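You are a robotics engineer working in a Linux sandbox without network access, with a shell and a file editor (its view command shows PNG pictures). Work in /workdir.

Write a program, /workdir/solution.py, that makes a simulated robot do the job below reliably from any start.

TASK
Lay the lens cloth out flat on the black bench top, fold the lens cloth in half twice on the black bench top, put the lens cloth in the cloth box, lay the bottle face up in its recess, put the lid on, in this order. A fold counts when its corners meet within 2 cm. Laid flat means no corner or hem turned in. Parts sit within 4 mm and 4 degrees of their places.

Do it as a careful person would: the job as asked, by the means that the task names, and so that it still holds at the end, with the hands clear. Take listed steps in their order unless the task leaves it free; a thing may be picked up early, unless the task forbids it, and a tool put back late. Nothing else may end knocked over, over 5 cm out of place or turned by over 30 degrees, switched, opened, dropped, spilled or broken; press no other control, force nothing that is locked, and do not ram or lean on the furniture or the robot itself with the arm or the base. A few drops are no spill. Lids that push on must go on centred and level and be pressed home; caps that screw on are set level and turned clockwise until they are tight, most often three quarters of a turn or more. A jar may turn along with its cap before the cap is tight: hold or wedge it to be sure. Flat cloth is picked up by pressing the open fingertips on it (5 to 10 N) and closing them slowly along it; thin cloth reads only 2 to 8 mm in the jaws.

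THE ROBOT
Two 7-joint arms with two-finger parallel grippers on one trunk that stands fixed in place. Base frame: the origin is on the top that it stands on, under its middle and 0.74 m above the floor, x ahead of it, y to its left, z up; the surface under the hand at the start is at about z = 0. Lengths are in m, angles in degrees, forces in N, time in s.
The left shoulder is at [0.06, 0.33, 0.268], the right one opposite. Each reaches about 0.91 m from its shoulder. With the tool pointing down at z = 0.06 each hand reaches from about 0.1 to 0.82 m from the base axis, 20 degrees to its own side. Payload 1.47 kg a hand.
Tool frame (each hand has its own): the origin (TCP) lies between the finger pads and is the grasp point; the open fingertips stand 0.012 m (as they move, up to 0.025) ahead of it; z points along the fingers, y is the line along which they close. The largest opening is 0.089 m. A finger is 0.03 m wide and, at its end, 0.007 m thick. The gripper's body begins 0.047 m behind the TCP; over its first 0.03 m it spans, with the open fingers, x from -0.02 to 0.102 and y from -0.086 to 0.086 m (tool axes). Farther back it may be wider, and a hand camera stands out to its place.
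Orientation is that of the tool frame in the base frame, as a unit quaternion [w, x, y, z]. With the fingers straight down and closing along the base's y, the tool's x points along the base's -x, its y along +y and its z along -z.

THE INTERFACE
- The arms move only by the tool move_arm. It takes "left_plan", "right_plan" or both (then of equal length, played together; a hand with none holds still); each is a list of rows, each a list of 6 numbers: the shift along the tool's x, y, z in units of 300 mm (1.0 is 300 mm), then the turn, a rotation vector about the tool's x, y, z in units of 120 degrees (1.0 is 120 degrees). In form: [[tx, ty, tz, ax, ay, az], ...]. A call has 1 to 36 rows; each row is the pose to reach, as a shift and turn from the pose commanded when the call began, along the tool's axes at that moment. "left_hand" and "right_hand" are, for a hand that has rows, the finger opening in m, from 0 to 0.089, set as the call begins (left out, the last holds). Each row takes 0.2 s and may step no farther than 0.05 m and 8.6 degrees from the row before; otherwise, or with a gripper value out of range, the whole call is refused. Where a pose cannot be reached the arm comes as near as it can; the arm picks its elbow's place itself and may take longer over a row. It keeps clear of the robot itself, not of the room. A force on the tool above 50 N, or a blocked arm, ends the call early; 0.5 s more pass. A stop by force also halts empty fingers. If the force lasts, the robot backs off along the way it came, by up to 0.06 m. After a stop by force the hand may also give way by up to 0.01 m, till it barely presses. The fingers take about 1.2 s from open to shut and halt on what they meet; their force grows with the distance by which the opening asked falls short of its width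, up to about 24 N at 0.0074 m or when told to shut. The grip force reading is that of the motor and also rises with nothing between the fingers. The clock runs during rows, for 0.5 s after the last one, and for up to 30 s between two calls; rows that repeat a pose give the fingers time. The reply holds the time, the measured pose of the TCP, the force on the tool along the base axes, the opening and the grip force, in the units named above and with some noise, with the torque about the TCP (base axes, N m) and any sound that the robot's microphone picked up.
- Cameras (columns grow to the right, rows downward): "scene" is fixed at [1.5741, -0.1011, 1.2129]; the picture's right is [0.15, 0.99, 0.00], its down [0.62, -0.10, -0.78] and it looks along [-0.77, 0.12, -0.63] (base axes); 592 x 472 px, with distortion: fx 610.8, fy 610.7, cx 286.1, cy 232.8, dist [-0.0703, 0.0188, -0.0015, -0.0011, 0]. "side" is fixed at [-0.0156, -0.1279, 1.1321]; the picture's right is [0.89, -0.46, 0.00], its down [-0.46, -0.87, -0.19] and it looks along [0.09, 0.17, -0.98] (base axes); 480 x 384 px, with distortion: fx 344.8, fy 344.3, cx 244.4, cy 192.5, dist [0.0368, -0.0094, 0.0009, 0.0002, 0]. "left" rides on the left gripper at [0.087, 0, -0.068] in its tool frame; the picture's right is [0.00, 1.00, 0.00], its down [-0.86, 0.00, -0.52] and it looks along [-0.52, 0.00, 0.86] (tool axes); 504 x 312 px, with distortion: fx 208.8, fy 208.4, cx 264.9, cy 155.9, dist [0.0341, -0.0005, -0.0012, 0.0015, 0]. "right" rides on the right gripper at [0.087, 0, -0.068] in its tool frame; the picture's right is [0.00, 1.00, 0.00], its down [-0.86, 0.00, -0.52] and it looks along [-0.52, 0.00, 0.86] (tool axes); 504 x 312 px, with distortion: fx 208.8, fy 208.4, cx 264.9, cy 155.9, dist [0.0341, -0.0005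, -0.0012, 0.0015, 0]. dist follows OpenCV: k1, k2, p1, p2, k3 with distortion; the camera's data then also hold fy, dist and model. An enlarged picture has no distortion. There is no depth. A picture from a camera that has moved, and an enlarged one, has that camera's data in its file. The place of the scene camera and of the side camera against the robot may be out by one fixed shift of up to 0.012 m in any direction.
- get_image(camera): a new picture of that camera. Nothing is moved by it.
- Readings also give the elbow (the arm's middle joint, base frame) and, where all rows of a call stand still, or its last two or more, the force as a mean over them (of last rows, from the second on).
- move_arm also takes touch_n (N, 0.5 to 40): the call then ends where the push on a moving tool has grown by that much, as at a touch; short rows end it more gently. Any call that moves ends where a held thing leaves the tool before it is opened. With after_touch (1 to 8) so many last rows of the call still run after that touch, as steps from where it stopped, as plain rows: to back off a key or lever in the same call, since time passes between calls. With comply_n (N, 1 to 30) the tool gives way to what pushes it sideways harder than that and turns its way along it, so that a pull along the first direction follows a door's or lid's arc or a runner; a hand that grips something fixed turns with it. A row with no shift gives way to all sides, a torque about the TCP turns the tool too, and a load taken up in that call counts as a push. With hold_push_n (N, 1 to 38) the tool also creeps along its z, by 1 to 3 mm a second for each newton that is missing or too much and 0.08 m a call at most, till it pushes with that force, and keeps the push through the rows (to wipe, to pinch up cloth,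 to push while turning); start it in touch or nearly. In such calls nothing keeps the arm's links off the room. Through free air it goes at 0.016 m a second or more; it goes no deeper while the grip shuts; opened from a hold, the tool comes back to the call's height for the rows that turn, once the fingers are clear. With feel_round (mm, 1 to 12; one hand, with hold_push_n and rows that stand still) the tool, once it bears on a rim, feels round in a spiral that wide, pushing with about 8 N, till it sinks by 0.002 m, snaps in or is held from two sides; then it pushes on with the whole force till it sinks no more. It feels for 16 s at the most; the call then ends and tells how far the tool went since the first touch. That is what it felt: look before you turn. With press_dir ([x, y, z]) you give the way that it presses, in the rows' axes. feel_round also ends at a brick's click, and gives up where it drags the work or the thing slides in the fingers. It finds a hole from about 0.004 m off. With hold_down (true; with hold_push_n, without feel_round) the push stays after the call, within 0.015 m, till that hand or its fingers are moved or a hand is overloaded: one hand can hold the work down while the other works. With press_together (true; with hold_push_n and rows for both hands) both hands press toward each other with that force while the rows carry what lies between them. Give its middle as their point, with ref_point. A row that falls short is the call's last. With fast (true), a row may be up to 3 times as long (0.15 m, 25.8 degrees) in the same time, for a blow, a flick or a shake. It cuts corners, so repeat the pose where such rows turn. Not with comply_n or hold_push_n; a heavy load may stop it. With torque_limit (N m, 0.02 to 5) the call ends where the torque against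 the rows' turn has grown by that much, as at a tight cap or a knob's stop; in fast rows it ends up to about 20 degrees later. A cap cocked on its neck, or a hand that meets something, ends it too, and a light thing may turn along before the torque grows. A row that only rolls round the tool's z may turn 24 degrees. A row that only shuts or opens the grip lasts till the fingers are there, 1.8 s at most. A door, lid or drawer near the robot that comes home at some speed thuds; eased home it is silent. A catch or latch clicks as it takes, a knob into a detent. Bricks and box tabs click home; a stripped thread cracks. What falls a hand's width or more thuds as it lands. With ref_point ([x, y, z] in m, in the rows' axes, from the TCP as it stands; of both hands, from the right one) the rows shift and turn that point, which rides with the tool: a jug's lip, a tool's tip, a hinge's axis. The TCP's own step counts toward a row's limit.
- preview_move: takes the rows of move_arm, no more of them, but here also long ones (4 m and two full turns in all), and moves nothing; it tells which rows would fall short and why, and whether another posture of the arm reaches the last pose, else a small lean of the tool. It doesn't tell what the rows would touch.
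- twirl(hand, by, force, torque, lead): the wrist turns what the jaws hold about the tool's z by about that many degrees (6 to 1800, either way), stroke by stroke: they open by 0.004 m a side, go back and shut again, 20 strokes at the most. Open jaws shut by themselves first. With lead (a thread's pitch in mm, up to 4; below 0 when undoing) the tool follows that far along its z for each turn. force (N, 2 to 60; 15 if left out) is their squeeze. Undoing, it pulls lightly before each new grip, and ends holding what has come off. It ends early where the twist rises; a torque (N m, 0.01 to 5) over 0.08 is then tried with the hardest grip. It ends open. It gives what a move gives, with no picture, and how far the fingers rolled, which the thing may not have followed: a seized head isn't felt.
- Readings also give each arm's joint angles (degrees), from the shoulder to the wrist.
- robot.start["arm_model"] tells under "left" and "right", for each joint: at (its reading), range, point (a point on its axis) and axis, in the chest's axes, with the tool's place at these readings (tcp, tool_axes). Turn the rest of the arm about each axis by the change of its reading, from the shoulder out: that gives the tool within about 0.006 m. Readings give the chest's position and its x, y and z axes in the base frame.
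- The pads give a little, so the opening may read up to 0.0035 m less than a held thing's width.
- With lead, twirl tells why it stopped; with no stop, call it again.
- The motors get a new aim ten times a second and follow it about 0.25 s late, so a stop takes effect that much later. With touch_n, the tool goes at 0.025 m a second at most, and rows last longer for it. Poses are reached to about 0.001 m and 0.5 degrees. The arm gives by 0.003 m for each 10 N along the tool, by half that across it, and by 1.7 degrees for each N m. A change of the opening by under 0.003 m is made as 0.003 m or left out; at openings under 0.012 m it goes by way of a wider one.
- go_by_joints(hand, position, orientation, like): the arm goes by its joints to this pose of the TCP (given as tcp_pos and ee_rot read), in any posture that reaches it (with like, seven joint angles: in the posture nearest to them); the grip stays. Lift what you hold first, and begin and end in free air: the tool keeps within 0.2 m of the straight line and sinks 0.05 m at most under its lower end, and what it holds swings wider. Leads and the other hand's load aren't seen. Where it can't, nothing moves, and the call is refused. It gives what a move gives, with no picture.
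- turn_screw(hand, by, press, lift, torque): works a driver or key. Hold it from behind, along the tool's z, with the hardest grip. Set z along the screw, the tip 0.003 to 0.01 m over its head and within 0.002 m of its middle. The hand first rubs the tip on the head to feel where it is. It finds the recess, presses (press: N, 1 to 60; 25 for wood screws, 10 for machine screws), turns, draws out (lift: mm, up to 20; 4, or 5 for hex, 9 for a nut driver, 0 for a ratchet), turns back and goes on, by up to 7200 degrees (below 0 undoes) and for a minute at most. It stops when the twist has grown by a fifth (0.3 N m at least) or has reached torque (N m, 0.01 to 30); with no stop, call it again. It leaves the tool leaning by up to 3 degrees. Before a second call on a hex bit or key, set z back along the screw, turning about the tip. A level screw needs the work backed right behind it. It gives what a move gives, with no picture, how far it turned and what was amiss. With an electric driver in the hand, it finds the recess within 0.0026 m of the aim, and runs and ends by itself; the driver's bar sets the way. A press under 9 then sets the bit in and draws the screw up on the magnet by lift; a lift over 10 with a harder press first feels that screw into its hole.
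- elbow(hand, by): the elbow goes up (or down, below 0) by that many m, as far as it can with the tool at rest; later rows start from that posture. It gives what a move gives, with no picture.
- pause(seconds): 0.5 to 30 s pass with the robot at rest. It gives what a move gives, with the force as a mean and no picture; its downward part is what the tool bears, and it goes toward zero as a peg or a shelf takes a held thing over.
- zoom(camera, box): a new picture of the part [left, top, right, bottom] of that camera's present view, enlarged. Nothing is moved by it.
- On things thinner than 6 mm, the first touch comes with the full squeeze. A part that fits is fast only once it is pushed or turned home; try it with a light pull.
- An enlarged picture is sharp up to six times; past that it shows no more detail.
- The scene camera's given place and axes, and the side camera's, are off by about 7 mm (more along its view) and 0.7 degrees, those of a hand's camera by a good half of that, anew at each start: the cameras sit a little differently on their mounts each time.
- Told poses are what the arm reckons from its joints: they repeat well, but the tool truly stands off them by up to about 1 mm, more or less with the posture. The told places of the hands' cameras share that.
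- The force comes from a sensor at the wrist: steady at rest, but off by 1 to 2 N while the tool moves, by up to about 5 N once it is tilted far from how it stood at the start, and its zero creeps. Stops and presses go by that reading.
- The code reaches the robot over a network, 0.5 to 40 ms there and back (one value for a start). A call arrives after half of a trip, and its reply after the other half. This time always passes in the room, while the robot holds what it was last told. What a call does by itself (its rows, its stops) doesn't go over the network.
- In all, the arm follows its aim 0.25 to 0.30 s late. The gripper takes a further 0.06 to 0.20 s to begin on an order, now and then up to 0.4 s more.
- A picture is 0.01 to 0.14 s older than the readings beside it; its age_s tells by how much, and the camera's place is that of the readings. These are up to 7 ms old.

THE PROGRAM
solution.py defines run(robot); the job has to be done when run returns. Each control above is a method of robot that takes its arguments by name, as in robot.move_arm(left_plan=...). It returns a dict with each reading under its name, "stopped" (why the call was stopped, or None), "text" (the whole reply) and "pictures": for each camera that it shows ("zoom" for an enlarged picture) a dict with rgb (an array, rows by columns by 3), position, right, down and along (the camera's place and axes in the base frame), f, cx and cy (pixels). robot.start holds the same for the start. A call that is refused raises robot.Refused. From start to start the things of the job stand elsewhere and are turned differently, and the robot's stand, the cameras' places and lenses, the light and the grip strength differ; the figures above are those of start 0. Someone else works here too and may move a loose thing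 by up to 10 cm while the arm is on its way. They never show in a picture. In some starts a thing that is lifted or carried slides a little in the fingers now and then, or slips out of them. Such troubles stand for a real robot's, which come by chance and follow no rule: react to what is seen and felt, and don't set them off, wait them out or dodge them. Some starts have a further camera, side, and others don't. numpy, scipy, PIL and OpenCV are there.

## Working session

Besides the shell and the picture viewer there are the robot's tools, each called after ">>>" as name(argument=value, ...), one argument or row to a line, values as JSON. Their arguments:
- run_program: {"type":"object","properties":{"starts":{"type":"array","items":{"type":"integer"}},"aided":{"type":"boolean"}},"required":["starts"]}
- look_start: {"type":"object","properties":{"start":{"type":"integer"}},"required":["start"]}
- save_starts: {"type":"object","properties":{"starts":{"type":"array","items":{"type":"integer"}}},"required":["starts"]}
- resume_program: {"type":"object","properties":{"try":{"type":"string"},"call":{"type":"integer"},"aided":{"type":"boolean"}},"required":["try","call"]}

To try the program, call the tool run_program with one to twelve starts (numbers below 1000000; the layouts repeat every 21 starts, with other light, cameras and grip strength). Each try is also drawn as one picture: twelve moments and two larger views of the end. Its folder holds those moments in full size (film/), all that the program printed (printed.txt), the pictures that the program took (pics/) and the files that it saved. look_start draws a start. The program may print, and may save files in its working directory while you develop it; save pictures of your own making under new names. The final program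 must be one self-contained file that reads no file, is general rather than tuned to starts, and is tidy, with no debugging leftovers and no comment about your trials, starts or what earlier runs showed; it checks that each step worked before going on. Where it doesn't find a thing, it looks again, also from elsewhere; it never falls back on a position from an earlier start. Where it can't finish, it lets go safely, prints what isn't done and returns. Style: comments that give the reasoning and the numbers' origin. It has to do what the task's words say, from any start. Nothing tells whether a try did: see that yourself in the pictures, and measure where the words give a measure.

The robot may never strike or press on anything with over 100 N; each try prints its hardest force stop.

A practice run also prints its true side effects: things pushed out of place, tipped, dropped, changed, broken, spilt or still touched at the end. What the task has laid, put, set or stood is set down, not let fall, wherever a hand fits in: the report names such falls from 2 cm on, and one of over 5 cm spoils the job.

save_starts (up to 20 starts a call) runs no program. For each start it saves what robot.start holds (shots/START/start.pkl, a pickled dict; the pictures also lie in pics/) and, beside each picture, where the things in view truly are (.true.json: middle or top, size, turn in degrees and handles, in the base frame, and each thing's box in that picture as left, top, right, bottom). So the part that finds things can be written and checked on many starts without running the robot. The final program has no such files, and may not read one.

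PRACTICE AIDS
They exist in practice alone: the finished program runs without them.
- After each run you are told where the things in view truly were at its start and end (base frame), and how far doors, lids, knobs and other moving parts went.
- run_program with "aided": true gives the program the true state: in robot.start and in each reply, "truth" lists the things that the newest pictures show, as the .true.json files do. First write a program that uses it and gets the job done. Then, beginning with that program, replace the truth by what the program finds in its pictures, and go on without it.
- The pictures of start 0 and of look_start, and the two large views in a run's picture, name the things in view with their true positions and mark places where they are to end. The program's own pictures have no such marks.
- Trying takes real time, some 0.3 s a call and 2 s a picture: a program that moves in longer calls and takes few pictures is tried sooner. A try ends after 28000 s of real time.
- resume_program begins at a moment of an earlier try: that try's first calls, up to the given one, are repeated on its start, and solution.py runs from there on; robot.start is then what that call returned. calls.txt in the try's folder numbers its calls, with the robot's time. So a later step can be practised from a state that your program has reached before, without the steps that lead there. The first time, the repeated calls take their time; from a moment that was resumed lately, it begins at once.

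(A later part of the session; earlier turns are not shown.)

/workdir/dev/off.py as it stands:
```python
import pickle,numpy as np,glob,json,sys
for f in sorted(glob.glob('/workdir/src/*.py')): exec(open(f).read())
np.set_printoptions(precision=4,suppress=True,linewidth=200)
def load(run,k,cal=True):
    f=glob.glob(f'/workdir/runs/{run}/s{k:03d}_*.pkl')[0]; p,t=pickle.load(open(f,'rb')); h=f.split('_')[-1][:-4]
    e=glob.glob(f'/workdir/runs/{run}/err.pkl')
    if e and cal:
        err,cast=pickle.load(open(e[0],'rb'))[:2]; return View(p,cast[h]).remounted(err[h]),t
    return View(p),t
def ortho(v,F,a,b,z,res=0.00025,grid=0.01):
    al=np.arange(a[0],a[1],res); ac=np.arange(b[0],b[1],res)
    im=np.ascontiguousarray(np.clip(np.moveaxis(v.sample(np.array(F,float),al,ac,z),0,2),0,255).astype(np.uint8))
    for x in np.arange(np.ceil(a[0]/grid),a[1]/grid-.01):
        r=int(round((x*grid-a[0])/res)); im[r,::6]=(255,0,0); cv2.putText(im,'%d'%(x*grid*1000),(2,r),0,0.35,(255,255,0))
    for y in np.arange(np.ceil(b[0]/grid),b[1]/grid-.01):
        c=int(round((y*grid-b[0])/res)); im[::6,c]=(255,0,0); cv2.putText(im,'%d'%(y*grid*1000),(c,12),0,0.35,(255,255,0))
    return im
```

```bash
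cd /workdir; cat src/70_fold.py; cat dev/t54.py
```

```text
# ------------------------------------------------------------------ folding
HALF = CLOTH / 2
BOX_FLOOR = 0.004
OVERHANG = 0.032     # so much of the folded cloth juts over the bench's edge to be taken by its faces
ASKEW = 55           # the fingers come at a corner by so many degrees from the side: only so can they lie level
BITE = OVERHANG - 0.004
INSET = {"left": 0.016, "right": 0.025}  # how far from the cloth's side the fingertips reach in


def clamp_pose(hand, point, slope, yaw=0.0, opening=0.0):
    """The pose of a hand that holds a front corner of the cloth, which rises into the jaws by slope
    degrees. The point is that corner of the lower fingertip which lies deepest under the cloth."""
    side = SIDE[hand]
    upright = rotation(pose((0, 0), 0, side * (ASKEW - 90), 90 * towards(side * ASKEW)))
    rot = Rot.from_euler("yz", [-slope, yaw], degrees=True) * upright
    length = TIPS_DOWN - 0.055 + np.sqrt(0.055 ** 2 - (opening / 2 - 0.0085) ** 2)  # the fingers swing on links
    return pose_of(point - rot.apply([-0.015, -side * opening / 2, length]), rot)


class Folder(Job):
    """A pinch from above gets the top layer only. So once the cloth is folded, it is slid over the
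    bench's edge, and all layers are clamped there by their faces."""

    def at_edge(self, hand, y, stops, opening, **options):
        """Moves the lower fingertip through these stops (beyond the bench's edge, above its top)."""
        way = [clamp_pose(hand, np.array([BENCH_FRONT + out, y, z]), 10, 0, opening) for out, z in stops]
        if dist(self.arms.at(hand)[:3], way[0][:3]) > 0.12:
            self.arms.hop(hand, self.arms.arm[hand].eased(raised(way[0], 0.11)))
        self.arms.move({hand: way}, grip=opening, exact=True, **options)

    def shelf(self, y):
        """Sets the left hand's lower finger before the edge, so that the loose corners slide on to it and do not droop."""
        self.at_edge("left", y, [(0.02, 0.03)], 0.04, rest=3)
        self.at_edge("left", y, [(0.015, -0.005), (0.003, -0.005)], 0.04, step=0.02)

    def scoop(self, hand, y):
        """Brings the lower finger up under the drooping edge of the cloth."""
        self.at_edge(hand, y, [(0.045, 0.02)], 0.07, rest=2)
        self.at_edge(hand, y, [(0.045, -0.04), (0.005, -0.04)], 0.07, step=0.025)
        self.at_edge(hand, y, [(0.005, -0.028), (0.012, -0.012), (0.012, 0.002), (0.004, 0.002)], 0.07, step=0.01)

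    def clamp(self, hand, y, layers):
        """Closes the upper finger down on the lower one, in steps, so that the lower one stays put.
        If it misses a layer, the cloth is scooped up again."""
        for attempt in range(3):
            if attempt:
                self.at_edge(hand, y, [(0.004, 0.002)], 0.04)
                self.at_edge(hand, y, [(0.045, 0.002)], 0.04, step=0.015)
                self.scoop(hand, y)
            for opening in (0.055, 0.04, 0.03, 0.016, 0.0):
                if opening < self.arms.opening(hand) + 0.002:
                    self.at_edge(hand, y, [(0.004, 0.002)], opening, rest=1 if opening else 3)
            print("clamp", hand, self.arms.opening(hand))
            # each layer adds some 0.9 mm, give or take half of that; far more is a bunch
            if self.arms.rehearsing or 0.0004 + 0.0007 * layers < self.arms.opening(hand) < 0.008:
                return
        raise Trouble("not all layers are in the fingers")

    def unclamp(self, hands, outward):
        arms = self.arms
        arms.grip(hands, 0.016)
        arms.move({h: [shifted(raised(arms.at(h), arms.at(h)[2] + up), out * outward) for out, up in ((0.035, 0.02), (0.035, 0.08))]
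                   for h in hands}, step=0.015)

    def first_fold(self, frame):
        """Pinches both ends of the middle line and lifts it, so that the halves hang side by side with
        their hems level, and lays them down together."""
        arms = self.arms
        line = wrap(frame[2], 90)
        middle = frame[:2] + 0.003 * towards(line + 90)  # the half that comes to lie on top gains twice as much
        spots = {h: (middle + (HALF - 0.02) * SIDE[h] * towards(line), line) for h in HANDS}
        self.park()
        for h in ("right", "left"):
            arms.hop(h, raised(arms.grasp_pose(h, *spots[h]), 0.12))
        if not self.pinch(spots, 0.04):
            raise Slip("the cloth could not be pinched")
        half = dist(arms.at("left")[:2], arms.at("right")[:2]) / 2

        def pair(along, z):
            return {h: pose((BENCH_FRONT - 0.012 - HALF + half * SIDE[h], self.lane - along), z) for h in HANDS}

        arms.rise(HANDS, HALF + 0.04, step=0.02)
        arms.move(pair(-HALF / 2 - 0.05, HALF + 0.03), step=0.02, rest=3)
        course = [(-HALF / 2 - 0.015, HALF - 0.01), (HALF / 2 - 0.075, 0.05), (HALF / 2 - 0.015, 0.034)]
        arms.move({h: [pair(along, z)[h] for along, z in course] for h in HANDS}, step=0.025)
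        arms.grip(HANDS, 0.014)  # opened wider, the inner fingers would push the top layer along
        arms.move({h: [pair(HALF / 2 - 0.005, z)[h] for z in (0.06, 0.14)] for h in HANDS}, step=0.02)

    def second_fold(self, frame):
        """Clamps the front end, trails the cloth on to the bench so that its other end lies at the front,
        and lays the held end on that."""
        arms = self.arms
        hems, _, _, crease = corners_of(np.r_[frame[:2], wrap(frame[2], 180)], CLOTH, HALF)
        lane = hems[1] - HALF / 2
        self.park()
        self.shelf(hems[1] - INSET["left"])
        # pressed next to the crease, both layers move as one
        self.press("right", pose(crease + [-0.045, 0.042], 0), 0.06, 4)
        arms.move({"right": shifted(arms.at("right"), [BENCH_FRONT + OVERHANG - hems[0], 0])}, step=0.005, exact=True, hold_push_n=4)
        arms.rise(["right"], 0.12)
        self.clamp("left", hems[1] - INSET["left"], 2)
        self.scoop("right", hems[1] - HALF + INSET["right"])
        self.clamp("right", hems[1] - HALF + INSET["right"], 2)

        def go(*stops, y=lane, yaw=0.0, **options):
            arms.move({h: [clamp_pose(h, np.r_[(x, y) + (HALF / 2 - INSET[h]) * towards(yaw + 90 * SIDE[h]), z], slope, yaw)
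                           for x, z, slope in stops] for h in HANDS}, exact=True, **options)

        edge, hang = BENCH_FRONT, CLOTH - BITE
        go((edge - 0.005, 0.04, 35), (edge - 0.03, 0.1, 60), (edge - 0.05, 0.18, 80), (edge - 0.03, hang + 0.03, 90), step=0.025)
        go((edge + 0.02, hang + 0.02, 90), step=0.015, rest=2)
        go((edge + 0.02, hang - 0.02, 90), (edge - 0.10, 0.19, 90), (edge - 0.16, 0.17, 84), step=0.025)
        for back, slope in ((0.196, 80), (0.216, 77), (0.236, 74), (0.256, 70)):  # until the far end is on the bench
            go((edge - back, 0.16, slope), step=0.02, rest=1)
            points = Outline(self.eyes.snap("right", np.array([edge - 0.07, lane, 0]), 0.12)).points
            if points[:, 0].max() < edge - 0.002:
                break
        end = points[(np.abs(points[:, 1] - lane) < 0.055) & (points[:, 0] > points[:, 0].max() - 0.03)]
        slope, x = np.polyfit(end[:, 1] - lane, end[:, 0], 1)
        sides = points[np.abs(points[:, 0] - x + 0.04) < 0.01, 1]
        y, yaw = (sides.min() + sides.max()) / 2, -np.degrees(np.arctan(slope))
        print("end", np.array([x, y, yaw, np.ptp(sides)]))
        # In the box the upper layers will fall back along the diagonal; they get half of that as a head start.
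        go((x - 0.13, 0.125, 80), (x - 0.055, 0.05, 50), (x - BITE - 0.002, 0.02, 40), y=y + 0.007, yaw=yaw, step=0.02)
        self.unclamp(HANDS, towards(yaw))

    def stow(self, frame):
        """Clamps the four loose corners, so that the folded cloth hangs by its diagonal, and trails it into the box."""
        arms = self.arms
        box = self.porter.locate(BOX, "left").frame
        self.park()
        y = max(corners_of(frame, HALF, HALF), key=sum)[1]
        self.shelf(y - INSET["left"])
        # Folded twice it is stiff enough to be pushed by its back, which keeps the layers together.
        q = pose((frame[0] - HALF / 2 - 0.035, frame[1]), 0.04, 0)
        arms.hop("right", raised(q, 0.12))
        arms.move({"right": raised(q, 0.03)}, grip=0.08, rest=2)
        arms.move({"right": raised(q, 0.005)}, exact=True, touch_n=3)
        q = raised(arms.at("right"), arms.at("right")[2] + 0.001)
        arms.move({"right": [q, np.r_[BENCH_FRONT + OVERHANG - HALF - 0.005, q[1:]]]}, step=0.008, exact=True)
        self.clamp("left", y - INSET["left"], 4)
        back = shifted(arms.at("right"), [-0.01, 0])
        arms.move({"right": [back, raised(back, 0.12)]})
        arms.park("right")
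        corner, diagonal = np.array([BENCH_FRONT + OVERHANG, y]), HALF * np.sqrt(2)
        hang = diagonal - 0.03
        # the clamp is a little off the diagonal, so the trail is too
        middle, way = box[:2] + (COMPARTMENT + 0.007) * towards(box[2]) - 0.009 * towards(box[2] + 90), box[2] + 50

        def over(along, z, tilt=0.0):
            return tip_pose(middle + along * towards(way), z + BOX_FLOOR, way - 90, tilt * towards(way))

        arms.move({"left": [tip_pose(corner - back * towards(45), z, ASKEW - 90, tilt * towards(ASKEW))
                            for back, z, tilt in ((0.04, 0.04, 55), (0.09, 0.12, 20), (0.14, hang + 0.02, 0), (0.14, hang + 0.08, 0))]}, step=0.02)
        arms.move({"left": over(-0.06, hang + 0.08)}, step=0.02, rest=2)
        with arms.working_on(BOX):
            arms.move({"left": over(-0.115, hang + 0.015)}, step=0.015, rest=1)
            arms.move({"left": [over(-0.10, hang - 0.01), over(0.03, 0.06, 15), over(diagonal / 2 - 0.037, 0.025, 20)]}, step=0.015)
            arms.grip(["left"], 0.016)
            arms.move({"left": [over(diagonal / 2 - 0.027, z, 20) for z in (0.06, 0.12)]}, step=0.015)

    def check_fold(self, outline, length, width):
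        """The frame of a well folded cloth of that size. Layers that miss each other make the outline
        too large, and corners that are turned in leave a gap."""
        fit = outline.fit(length, width)
        print("fold", fit.frame, round(fit.stray, 4), (fit.gaps * 1000).round(), (fit.excess * 1000).round())
        if max(fit.stray, *fit.gaps, *fit.excess) > 0.0135 or fit.excess.min() < -0.026:
            raise Trouble("the fold is not neat")
        return fit.frame

    def see_fold(self, length):
        """The frame of the cloth, folded to that length, once all of it lies on the bench."""
        place = np.array([BENCH_FRONT - 0.015 - length / 2, self.lane])
        outline = self.see_cloth(place, 0.42)
        if outline.points[:, 0].max() > BENCH_FRONT + 0.002:
            self.draw(outline, np.array([min(place[0] - length / 2 - outline.points[:, 0].min(), -0.01), 0]))
            outline = self.see_cloth(place, 0.42)
        frame = self.check_fold(outline, length, HALF)
        if abs(wrap(frame[2], 90 if length == HALF else 180)) > 10:
            raise Trouble("the fold does not face the bench's edge")
        return frame

    def from_fold(self, length, step):
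        """Checks the fold and does the next step. A mishap at the edge mostly leaves the fold as it was."""
        for _ in range(3):
            frame = self.see_fold(length)
            try:
                return step(frame)
            except Trouble as trouble:
                print(f"taking up the folded cloth: {trouble}")
                self.recover()
        raise Trouble("the folded cloth could not be taken up")

    def see_stowed(self):
        box = self.porter.locate(BOX, "left").frame
        middle = box[:2] + COMPARTMENT * towards(box[2])
        frame = self.check_fold(Outline(self.eyes.look("left", middle, 0.36, 0.16, box[2]), BOX_FLOOR + 0.006), HALF, HALF)
        print("stowed", frame[:2] - middle)
        if dist(frame[:2], middle) > 0.03:
            raise Trouble("the cloth is not in its compartment")

    def pack_cloth(self):
        for _ in range(5):
            frame = self.flatten()
            try:
                self.first_fold(frame)
                self.from_fold(CLOTH, self.second_fold)
                self.from_fold(HALF, self.stow)
                return self.see_stowed()
            except Trouble as trouble:
                print(f"folding the cloth: {trouble}")
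                self.recover()
        raise Trouble("the cloth would not fold")

    def pack_bottle(self):
        self.porter.install(BOTTLE, self.place)
        del self.things[BOTTLE]

    def close_box(self):
        self.porter.install(LID, self.place - [0, 0.02])
exec(open('/workdir/dev/off.py').read())
# all post-unfurl states, with what followed
items=[]
for run in sorted(sum([glob.glob('runs/%s_start*'%a) for a in sys.argv[2:]],[])):
    L=open(run+'/log.txt').read().split('\n'); last=''; k=None; tr=[]
    for l in L:
        if l.startswith('PRINT trail'): tr.append(l.split()[2][0]+l.split()[3][2:])
        if l.startswith('PRINT diagonal'): last='d'; dg=l.split()[2]
        if l.startswith('STATE') and last=='d': k=int(l.split()[1]); last='s'
        if last=='s' and l.startswith(('PRINT way','BEGIN unfurl')):
            items.append((run[5:],k,l[10:] if 'way' in l else 'U',' '.join(tr)+' d'+dg)); last=''; tr=[]
items=[i for i in items if (i[2]=='U')==(sys.argv[1]=='U')]
pickle.dump(items,open('/tmp/items.pkl','wb'))
ims=[]
for run,k,w,tr in items[:20]:
    v,t=load(run,k); o=Outline(v); c=np.array(t['lens cloth']['own_corners'])
    al=np.arange(0.58,0.10,-0.0015); ac=np.arange(0.24,-0.24,-0.0015)
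    im=np.ascontiguousarray(np.clip(np.moveaxis(v.sample(np.array([0,o.middle[1],0.]),al,ac,0.002),0,2),0,255).astype(np.uint8))
    g=im.astype(float); y=is_yellow(*np.moveaxis(g,2,0)); m=np.median(g[y],axis=0); im[y]=np.clip(m+(g[y]-m)*3,0,255)
    for j,x in enumerate(c):
        p=(int((0.24-x[1]+o.middle[1])/0.0015),int((0.58-x[0])/0.0015)); cv2.circle(im,p,2,(255,0,0),-1); cv2.putText(im,'%d:%d'%(j,x[2]*1000),(p[0]+5,p[1]),0,0.4,(255,255,255))
    cv2.putText(im,run[9:]+' #%d '%k+w,(2,12),0,0.45,(255,0,0)); cv2.putText(im,tr,(2,310),0,0.45,(0,255,255)); ims.append(cv2.resize(im,(320,320)))
while len(ims)%5: ims.append(ims[0]*0)
cv2.imwrite('/tmp/a.png',np.vstack([np.hstack(ims[i:i+5]) for i in range(0,len(ims),5)])[:,:,::-1]); print(len(items))
```

View /tmp/a.png

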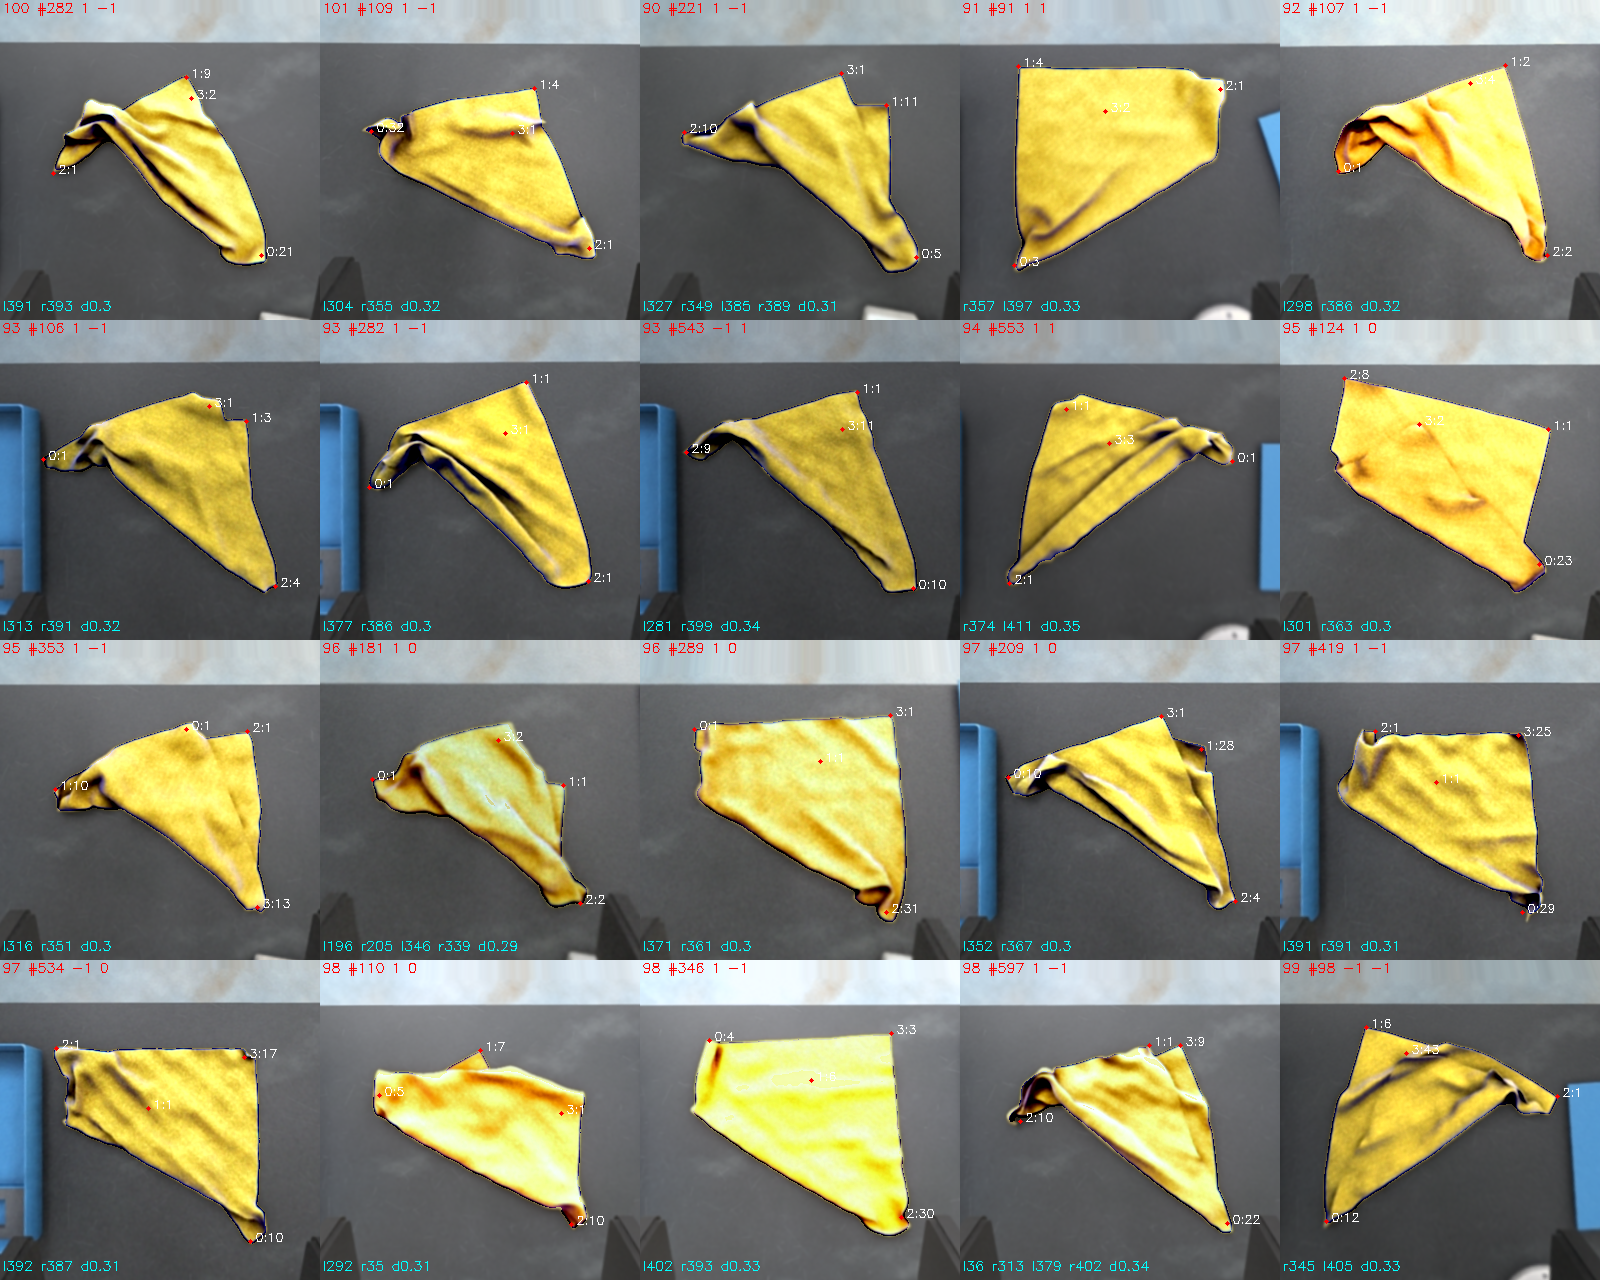

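```bash
cd /workdir; python3 dev/t54.py U 066; cat dev/off.py; cat dev/t53.py; python3 dev/t53.py 066; cat mk.sh; ls dev | tr '\n' ' '
```

```text
15
import pickle,numpy as np,glob,json,sys
for f in sorted(glob.glob('/workdir/src/*.py')): exec(open(f).read())
np.set_printoptions(precision=4,suppress=True,linewidth=200)
def load(run,k,cal=True):
    f=glob.glob(f'/workdir/runs/{run}/s{k:03d}_*.pkl')[0]; p,t=pickle.load(open(f,'rb')); h=f.split('_')[-1][:-4]
    e=glob.glob(f'/workdir/runs/{run}/err.pkl')
    if e and cal:
        err,cast=pickle.load(open(e[0],'rb'))[:2]; return View(p,cast[h]).remounted(err[h]),t
    return View(p),t
def ortho(v,F,a,b,z,res=0.00025,grid=0.01):
    al=np.arange(a[0],a[1],res); ac=np.arange(b[0],b[1],res)
    im=np.ascontiguousarray(np.clip(np.moveaxis(v.sample(np.array(F,float),al,ac,z),0,2),0,255).astype(np.uint8))
    for x in np.arange(np.ceil(a[0]/grid),a[1]/grid-.01):
        r=int(round((x*grid-a[0])/res)); im[r,::6]=(255,0,0); cv2.putText(im,'%d'%(x*grid*1000),(2,r),0,0.35,(255,255,0))
    for y in np.arange(np.ceil(b[0]/grid),b[1]/grid-.01):
        c=int(round((y*grid-b[0])/res)); im[::6,c]=(255,0,0); cv2.putText(im,'%d'%(y*grid*1000),(c,12),0,0.35,(255,255,0))
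    return im
# history of spreads: state after each spread(+draw)
import re,glob,sys,ast,numpy as np
for d in sorted(sum([glob.glob('runs/%s_start*'%r) for r in sys.argv[1:]],[])):
    L=open(d+'/log.txt').read().split('\n')
    last=None;out=[];share=None;pend=None;mend=''
    def desc():
        c=last; mid=c.mean(0)
        s='%.2f'%share[0]
        if share[0]>0.85:
            names=[('F' if p[0]>mid[0] else 'N')+('L' if p[1]>mid[1] else 'R') for p in c]
            # per corner: deficiency of both its sides
            sides=[np.linalg.norm(c[i,:2]-c[(i+1)%4,:2]) for i in range(4)]
            s+=' dA%.0f dB%.0f '%(np.linalg.norm(c[1,:2]-c[3,:2]),np.linalg.norm(c[0,:2]-c[2,:2]))
            s+=' '.join('%s%s%d/%d'%(names[i],'a' if i%2 else 'b',round((630-sides[i]-sides[i-1])/1.41),c[i,2]) for i in range(4) if 630-sides[i]-sides[i-1]>16 or c[i,2]>9)
        return s
    for l in L:
        m=re.match(r'   cloth (\[\[.*\]\])',l)
        if m: last=np.array(ast.literal_eval(m.group(1)))*1000
        m=re.match(r'PRINT share ([\d.]+)',l)
        if m: share=(float(m.group(1)),); cur=desc()
        if l.startswith('BEGIN knead'): mend+='k'
        if l.startswith('BEGIN tease'): mend+='t'
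        if l.startswith(('BEGIN unfurl','PRINT way','BEGIN first_fold')):
            if share: out.append('(%s %s)'%(mend,cur))
            mend=''
            out.append('U' if 'unfurl' in l else 'FOLD' if 'fold' in l else 'S'+l[10:].replace(' ',','))
        if l.startswith('PRINT laying'): out.append('!'+l[29:50])
    out.append('(%s %s)'%(mend,cur))
    print(d[5:],' '.join(out[1:]))
066_start100 U ( 0.29) U ( 0.48) U ( 0.38) S1,-1 ( 1.00 dA430 dB444 FLa7/10) FOLD ( 1.00 dA430 dB444 FLa7/10)
066_start101 U ( 0.46) S1,-1 (tk 1.00 dA430 dB440 FRb13/1) FOLD ( 1.00 dA430 dB440 FRb13/1)
066_start90 U ( 0.33) U ( 0.43) S1,-1 ( 1.00 dA432 dB439 FRb16/1) S1,0 ( 1.01 dA436 dB443 ) FOLD ( 1.01 dA436 dB443 )
066_start91 U ( 0.67) S1,1 ( 1.00 dA437 dB447 ) FOLD ( 1.00 dA437 dB447 )
066_start92 U ( 0.42) S1,-1 ( 0.99 dA437 dB441 FRb12/9) FOLD ( 0.99 dA437 dB441 FRb12/9)
066_start93 U ( 0.48) S1,-1 ( 0.52) U ( 0.27) U ( 0.47) S1,-1 (t 1.01 dA424 dB442 NLb12/6 FRb14/1 NRa20/12) FOLD ( 0.51) S-1,-1 !stopped in row 12 (le ( 0.26) U ( 0.41) S-1,1 ( 1.01 dA434 dB442 FRb12/8) FOLD ( 0.51) S1,-1 !the arms would meet ( 0.51)
066_start94 U ( 0.49) U ( 0.30) U ( 0.38) U ( 0.36) U ( 0.41) U ( 0.34) U ( 0.43) S1,1 ( 0.88 dA378 dB363 NRb93/4 FRa78/1 FLb61/15 NLa76/12) U ( 0.88 dA378 dB363 NRb93/4 FRa78/1 FLb61/15 NLa76/12)
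066_start95 U ( 0.64) S1,0 !stopped in row 6 (lef ( 0.42) U ( 0.40) U ( 0.44) U ( 0.45) S1,-1 ( 0.79) S-1,-1 (tkkk 1.00 dA423 dB434 FRb16/7 NRa23/5 NLb17/2) S1,-1 !the arms would meet (kktt 1.01 dA436 dB438 ) FOLD ( 1.01 dA436 dB438 )
066_start96 U ( 0.40) S1,0 ( 0.30) U ( 0.65) S1,0 (t 1.00 dA434 dB443 ) FOLD ( 1.00 dA434 dB443 )
066_start97 U ( 0.35) U ( 0.43) S1,0 ( 0.81) S1,-1 ( 0.99 dA372 dB441 NLb33/1 NRa67/1 FRb40/5) S-1,-1 !stopped in row 3 (lef ( 0.37) U ( 0.54) S1,-1 !stopped in row 2 (lef ( 0.46) U ( 0.56) S-1,0 ( 0.56) U ( 0.36) U ( 0.36)
066_start98 U ( 0.45) S1,0 ( 0.92 dA394 dB430 FLb10/12 NLa23/1 NRb55/22 FRa42/1) S1,1 ( 0.99 dA430 dB442 NLb12/8 NRa14/8) FOLD ( 0.51) S1,-1 ( 0.45) U ( 0.65) S1,-1 ( 0.98 dA376 dB431 NLb27/2 NRa62/1 FRb53/15 FLa18/7) S-1,-1 !stopped in row 12 (le ( 0.33) U ( 0.45) U ( 0.41) S1,-1 ( 0.41)
066_start99 U ( 0.49) S-1,-1 (kk 0.99 dA418 dB442 NRb20/1 NLa24/2) S1,1 ( 1.02 dA433 dB445 ) FOLD ( 1.02 dA433 dB445 )
#!/bin/bash
cat src/*.py > solution.py
[ -n "$1" ] && cat dev/devlog.py $1 >> solution.py
if [ -n "$2" ]; then python3 - >> solution.py <<P
import pickle,numpy as np
e,c,t=pickle.load(open('runs/$2/err.pkl','rb'))
f=lambda d:{k:np.array(v).tolist() for k,v in d.items()}
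print('STATE=',(f(e),f(c),[np.array(x).tolist() for x in t]))
P
fi
python3 -c "import ast;ast.parse(open('solution.py').read())"
base0.py base1.py base2.py c1.py c2.py c3.py c4.py c5.py c6.py common.py crop.py devlog.py ed.py exp.py exp2.py exp3.py exp4.py exp5.py exp6.py f1.py f2.py f3.py f4.py fake.py full.py g1.py k2.py kin.py lg.sh lib6.py lib7.py lib8.py lib9.py mont.py near.py off.py old_fold.py r1.py r2.py r3.py t1.py t10.py t11.py t12.py t13.py t14.py t15.py t16.py t17.py t18.py t19.py t2.py t20.py t21.py t22.py t23.py t24.py t25.py t26.py t27.py t28.py t29.py t3.py t30.py t31.py t32.py t33.py t34.py t35.py t36.py t37.py t38.py t39.py t4.py t40.py t41.py t42.py t43.py t44.py t45.py t46.py t47.py t48.py t49.py t5.py t50.py t51.py t52.py t53.py t54.py t6.py t7.py t8.py t9.py tc.sh vis0.py 
```

View /tmp/a.png

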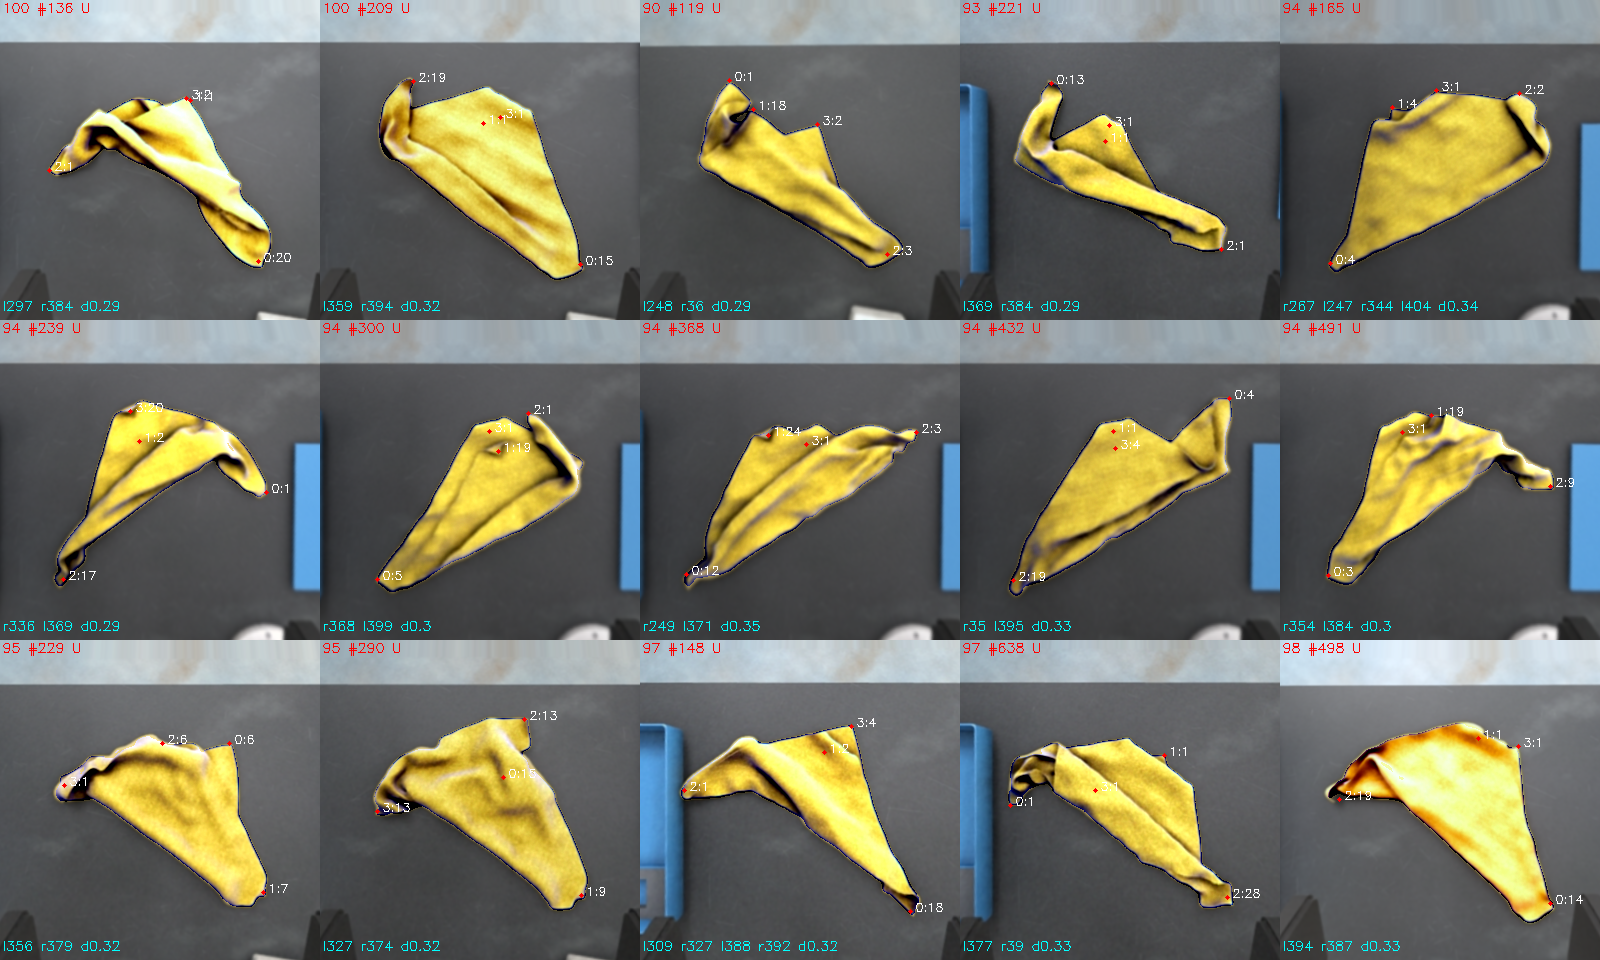

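```bash
cd /workdir; cat dev/devlog.py; grep -n "PRINT laying\|PRINT taking\|PRINT folding\|PRINT placing\|PRINT moving" runs/066_start*/log.txt | cut -c1-260
```

```text
# ---- development only
import time, pickle, builtins
np.set_printoptions(precision=3, suppress=True, linewidth=200)
_log=open('log.txt','w',buffering=1)
def log(*a): builtins.print(*a,file=_log)
CAP=1e9
class Spy:
    def __init__(s,robot):
        s._r=robot; s.start=dict(robot.start); s.Refused=robot.Refused; s.t0=time.time(); s.n=0; s.truth={}; s.k=0; s.t=0
        if 'arm_model' not in s.start:
            s.start['arm_model']=ARM_MODEL
        s._truth(s.start)
    def _truth(s,r):
        for t in r.get('truth') or []:
            if 'centre' in t: s.truth[t['name']]=t
    def __getattr__(s,name):
        def call(**kw):
            if s.t>CAP: raise SystemError('cap')
            r=getattr(s._r,name)(**kw); s.n+=1; s._truth(r); s.t=r.get('time',s.t)
            hs=[h for h in HANDS if h+'_plan' in kw or kw.get('hand')==h]
            log('[#%d %.0fs real %.0f] %s'%(s.n,s.t,time.time()-s.t0,name),{k:(len(v) if k.endswith('plan') else v) for k,v in kw.items() if k not in('position','orientation','like','hand')})
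            if name!='preview_move':
              for h in hs:
                w,x,y,z=r[h+'_ee_rot']
                log('    ',h,pose_of(r[h+'_tcp_pos'],Rot.from_quat([x,y,z,w])),'F',r[h+'_force'],'w',r[h+'_gripper_width'],r[h+'_grip_force'],'j',[int(x) for x in r[h+'_joint angles']])
            extra=[l for l in r['text'].split('\n') if not l.startswith(('time:','left_','right_','chest','left joints allow','right joints allow','stops so far','hardest press'))]
            if extra and hs: log('   !!',extra)
            if name=='zoom': s.keep(kw['camera'],r['pictures']['zoom'])
            return r
        return call
    def cloth(s):
        t=s.truth.get('lens cloth')
        if t: log('   cloth',t['own_corners'],t['lies_open'],'top',t['top_z'])
        return t
    def keep(s,name,pic,marks=(),z=0.):
        t=s.cloth(); im=pic['rgb'].copy()
        if t:
            for i,u in enumerate(project(pic,t['own_corners'])):
                if np.abs(u).max()<3000:
                    cv2.putText(im,str(i),(int(u[0])+3,int(u[1])),0,0.6,(255,0,0),2); cv2.circle(im,(int(u[0]),int(u[1])),2,(255,0,0),-1)
        for m in marks:
            u=project(pic,[m[0],m[1],z]); cv2.circle(im,(int(u[0]),int(u[1])),5,(0,0,255),2)
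        s.k=s.n
        cv2.imwrite('s%03d_%s.png'%(s.k,name),im[:,:,::-1])
        pickle.dump((pic,dict(s.truth)),open('s%03d_%s.pkl'%(s.k,name),'wb'))
ARM_MODEL= {'left': {'at': [69.17, -42.2, -40.83, 129.87, -26.18, 85.11, -141.07], 'range': [[-175.0, 175.0], [-116.0, 118.0], [-175.0, 175.0], [-3.0, 181.0], [-175.0, 175.0], [-95.0, 178.0], [-175.0, 175.0]], 'point': [[0.06, 0.33, 0.0], [0.06, 0.33, 0.0], [-0.01, 0.514, 0.2171], [0.0326, 0.4987, 0.2438], [0.3241, 0.3071, 0.284], [0.3241, 0.3071, 0.284], [0.3833, 0.2593, 0.1871]], 'axis': [[0.0, 0.0, -1.0], [0.9347, 0.3555, 0.0], [0.2388, -0.6278, -0.7408], [0.535, 0.7217, -0.4392], [-0.7751, 0.6262, 0.0848], [0.6285, 0.7778, 0.0004], [-0.0006, -0.0001, 1.0]], 'slides': [False, False, False, False, False, False, False], 'tcp': [0.3833, 0.2593, 0.0373], 'tool_axes': [[-1.0, 0.0002, -0.0006], [0.0002, 1.0, 0.0001], [0.0006, 0.0001, -1.0]]}, 'right': {'at': [50.14, -17.7, -12.27, 114.66, -3.75, 82.61, -141.08], 'range': [[-175.0, 175.0], [-116.0, 118.0], [-175.0, 175.0], [-3.0, 181.0], [-175.0, 175.0], [-95.0, 178.0], [-175.0, 175.0]], 'point': [[0.06, -0.33, 0.0], [0.06, -0.33, 0.0], [0.0029, -0.3984, 0.2792], [0.0428, -0.368, 0.2948], [0.318, -0.1524, 0.3278], [0.318, -0.1524, 0.3278], [0.3772, -0.1046, 0.2308]], 'axis': [[0.0, 0.0, 1.0], [-0.7676, 0.641, 0.0], [-0.1948, -0.2333, 0.9527], [-0.6202, 0.7817, 0.0646], [0.7718, 0.6229, -0.1276], [-0.6281, 0.7781, -0.0003], [0.001, 0.0004, -1.0]], 'slides': [False, False, False, False, False, False, False], 'tcp': [0.3774, -0.1045, 0.081], 'tool_axes': [[-1.0, 0.0002, -0.001], [0.0002, 1.0, 0.0004], [0.001, 0.0004, -1.0]]}}

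def project(pic,X):
    d=(np.asarray(X,float)-pic['position'])@np.array([pic['right'],pic['down'],pic['along']]).T
    z=np.maximum(d[...,2],1e-6)
    return np.stack([pic['cx']+pic['f']*d[...,0]/z,pic['cy']+pic['f']*d[...,1]/z],-1)
def run(robot):
    try: main(Spy(robot))
    except Exception as e:
        import traceback; log(traceback.format_exc()); builtins.print('EXC',repr(e)[:100])
def print(*a):
    log('PRINT',*a)
    if not str(a[0]).startswith(('corner','share','trail','diagonal','clamp','end','high','fold ','stowed','seated')) and a[0]!='fold': builtins.print(*a,end=' | ')
def save(J): pickle.dump((J.eyes.error,J.eyes.cast,(J.things[BOX],J.things[LID],J.things[BOTTLE],J.place)),open('err.pkl','wb'))
def resume(r):
    J=Folder(r); e,c,t=STATE
    J.eyes.error={k:np.array(v) for k,v in e.items()}; J.eyes.cast={k:np.array(v) for k,v in c.items()}
    J.things[BOX],J.things[LID],J.things[BOTTLE],J.place=[np.array(x) for x in t]; save(J)
    return J
def watch(J,names):
    r=J.arms.robot
    for n in names:
        def w(n=n,f=getattr(J,n)):
            def g(*a,**k):
                if not J.arms.rehearsing: log('BEGIN',n,r.n); builtins.print('%s#%d'%(n,r.n),end=' ')
                return f(*a,**k)
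            return g
        setattr(J,n,w())
    f0=J.see_cloth
    def see(*a,**k):
        o=f0(*a,**k); t=r.truth.get('lens cloth')
        if t: log('STATE',r.n,t['lies_open'])
        return o
    J.see_cloth=see
def TC(r): return np.array(r.truth['lens cloth']['own_corners'])
def side(r,p,rad=0.14,tag=None):
    pic=r.start['pictures']['scene'] if 'scene' in r.start['pictures'] else r.get_image(camera='scene')['pictures']['scene']
    u=project(pic,p); d=pic['f']*rad/dist(pic['position'],p)
    r.zoom(camera='scene',box=[int(u[0]-d),int(u[1]-d),int(u[0]+d),int(u[1]+d)])
def stack(r,tag):
    c=TC(r); print(tag,'#%d'%r.n,(c*1000).round().astype(int).tolist(),'top',r.truth['lens cloth']['top_z'])
runs/066_start100/log.txt:1134:PRINT placing the lid: stopped in row 5 (left hand): the held thing left the tool; the commanded pose is now the measured one
runs/066_start101/log.txt:689:PRINT moving the bottle: the bottle is not in the fingers
runs/066_start90/log.txt:1015:PRINT moving the bottle: stopped in row 4 (right hand): the held thing left the tool; the commanded pose is now the measured one
runs/066_start90/log.txt:1079:PRINT placing the bottle: stopped in row 5 (left hand): the held thing left the tool; the commanded pose is now the measured one
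runs/066_start91/log.txt:616:PRINT moving the bottle: stopped in row 8 (right hand): the held thing left the tool; the commanded pose is now the measured one
runs/066_start91/log.txt:644:PRINT moving the bottle: stopped in row 9 (right hand): the held thing left the tool; the commanded pose is now the measured one
runs/066_start91/log.txt:669:PRINT moving the bottle: the bottle is not in the fingers
runs/066_start91/log.txt:737:PRINT placing the bottle: stopped in row 5 (left hand): the held thing left the tool; the commanded pose is now the measured one
runs/066_start93/log.txt:985:PRINT taking up the folded cloth: not all layers are in the fingers
runs/066_start93/log.txt:1031:PRINT folding the cloth: the fold is not neat
runs/066_start93/log.txt:1095:PRINT laying the cloth flat: stopped in row 12 (left hand): the force on the tool passed its limit at 50 N (the readings are from after the stop); the commanded pose is now the measured one
runs/066_start93/log.txt:1476:PRINT folding the cloth: the fold is not neat
runs/066_start93/log.txt:1535:PRINT laying the cloth flat: the arms would meet
runs/066_start95/log.txt:345:PRINT laying the cloth flat: stopped in row 6 (left hand): the held thing left the tool; the commanded pose is now the measured one
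runs/066_start95/log.txt:1301:PRINT laying the cloth flat: the arms would meet
runs/066_start96/log.txt:77:PRINT moving the bottle: the bottle is not in the fingers
runs/066_start96/log.txt:1128:PRINT placing the bottle: stopped in row 5 (left hand): the held thing left the tool; the commanded pose is now the measured one
runs/066_start96/log.txt:1156:PRINT moving the bottle: stopped in row 5 (right hand): the held thing left the tool; the commanded pose is now the measured one
runs/066_start96/log.txt:1189:PRINT placing the bottle: stopped in row 10 (left hand): the held thing left the tool; the commanded pose is now the measured one
runs/066_start96/log.txt:1217:PRINT moving the bottle: stopped in row 4 (left hand): the held thing left the tool; the commanded pose is now the measured one
runs/066_start96/log.txt:1315:PRINT placing the bottle: the left arm has no room that way
runs/066_start96/log.txt:1428:PRINT moving the bottle: stopped in row 2 (left hand): the held thing left the tool; the commanded pose is now the measured one
runs/066_start96/log.txt:1458:PRINT placing the bottle: the bottle could not be moved
runs/066_start96/log.txt:1542:PRINT moving the bottle: stopped in row 2 (right hand): the held thing left the tool; the commanded pose is now the measured one
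runs/066_start96/log.txt:1591:PRINT moving the bottle: stopped in row 2 (left hand): the held thing left the tool; the commanded pose is now the measured one
runs/066_start96/log.txt:1592:PRINT placing the bottle: the bottle could not be moved
runs/066_start97/log.txt:781:PRINT laying the cloth flat: stopped in row 3 (left hand): the held thing left the tool; the commanded pose is now the measured one
runs/066_start97/log.txt:1019:PRINT laying the cloth flat: stopped in row 2 (left hand): the force on the tool passed its limit at 50 N (the readings are from after the stop); the commanded pose is now the measured one
runs/066_start98/log.txt:79:PRINT moving the lid: the lid is not in the fingers
runs/066_start98/log.txt:567:PRINT folding the cloth: the fold is not neat
runs/066_start98/log.txt:1003:PRINT laying the cloth flat: stopped in row 12 (left hand): the held thing left the tool; the commanded pose is now the measured one
```

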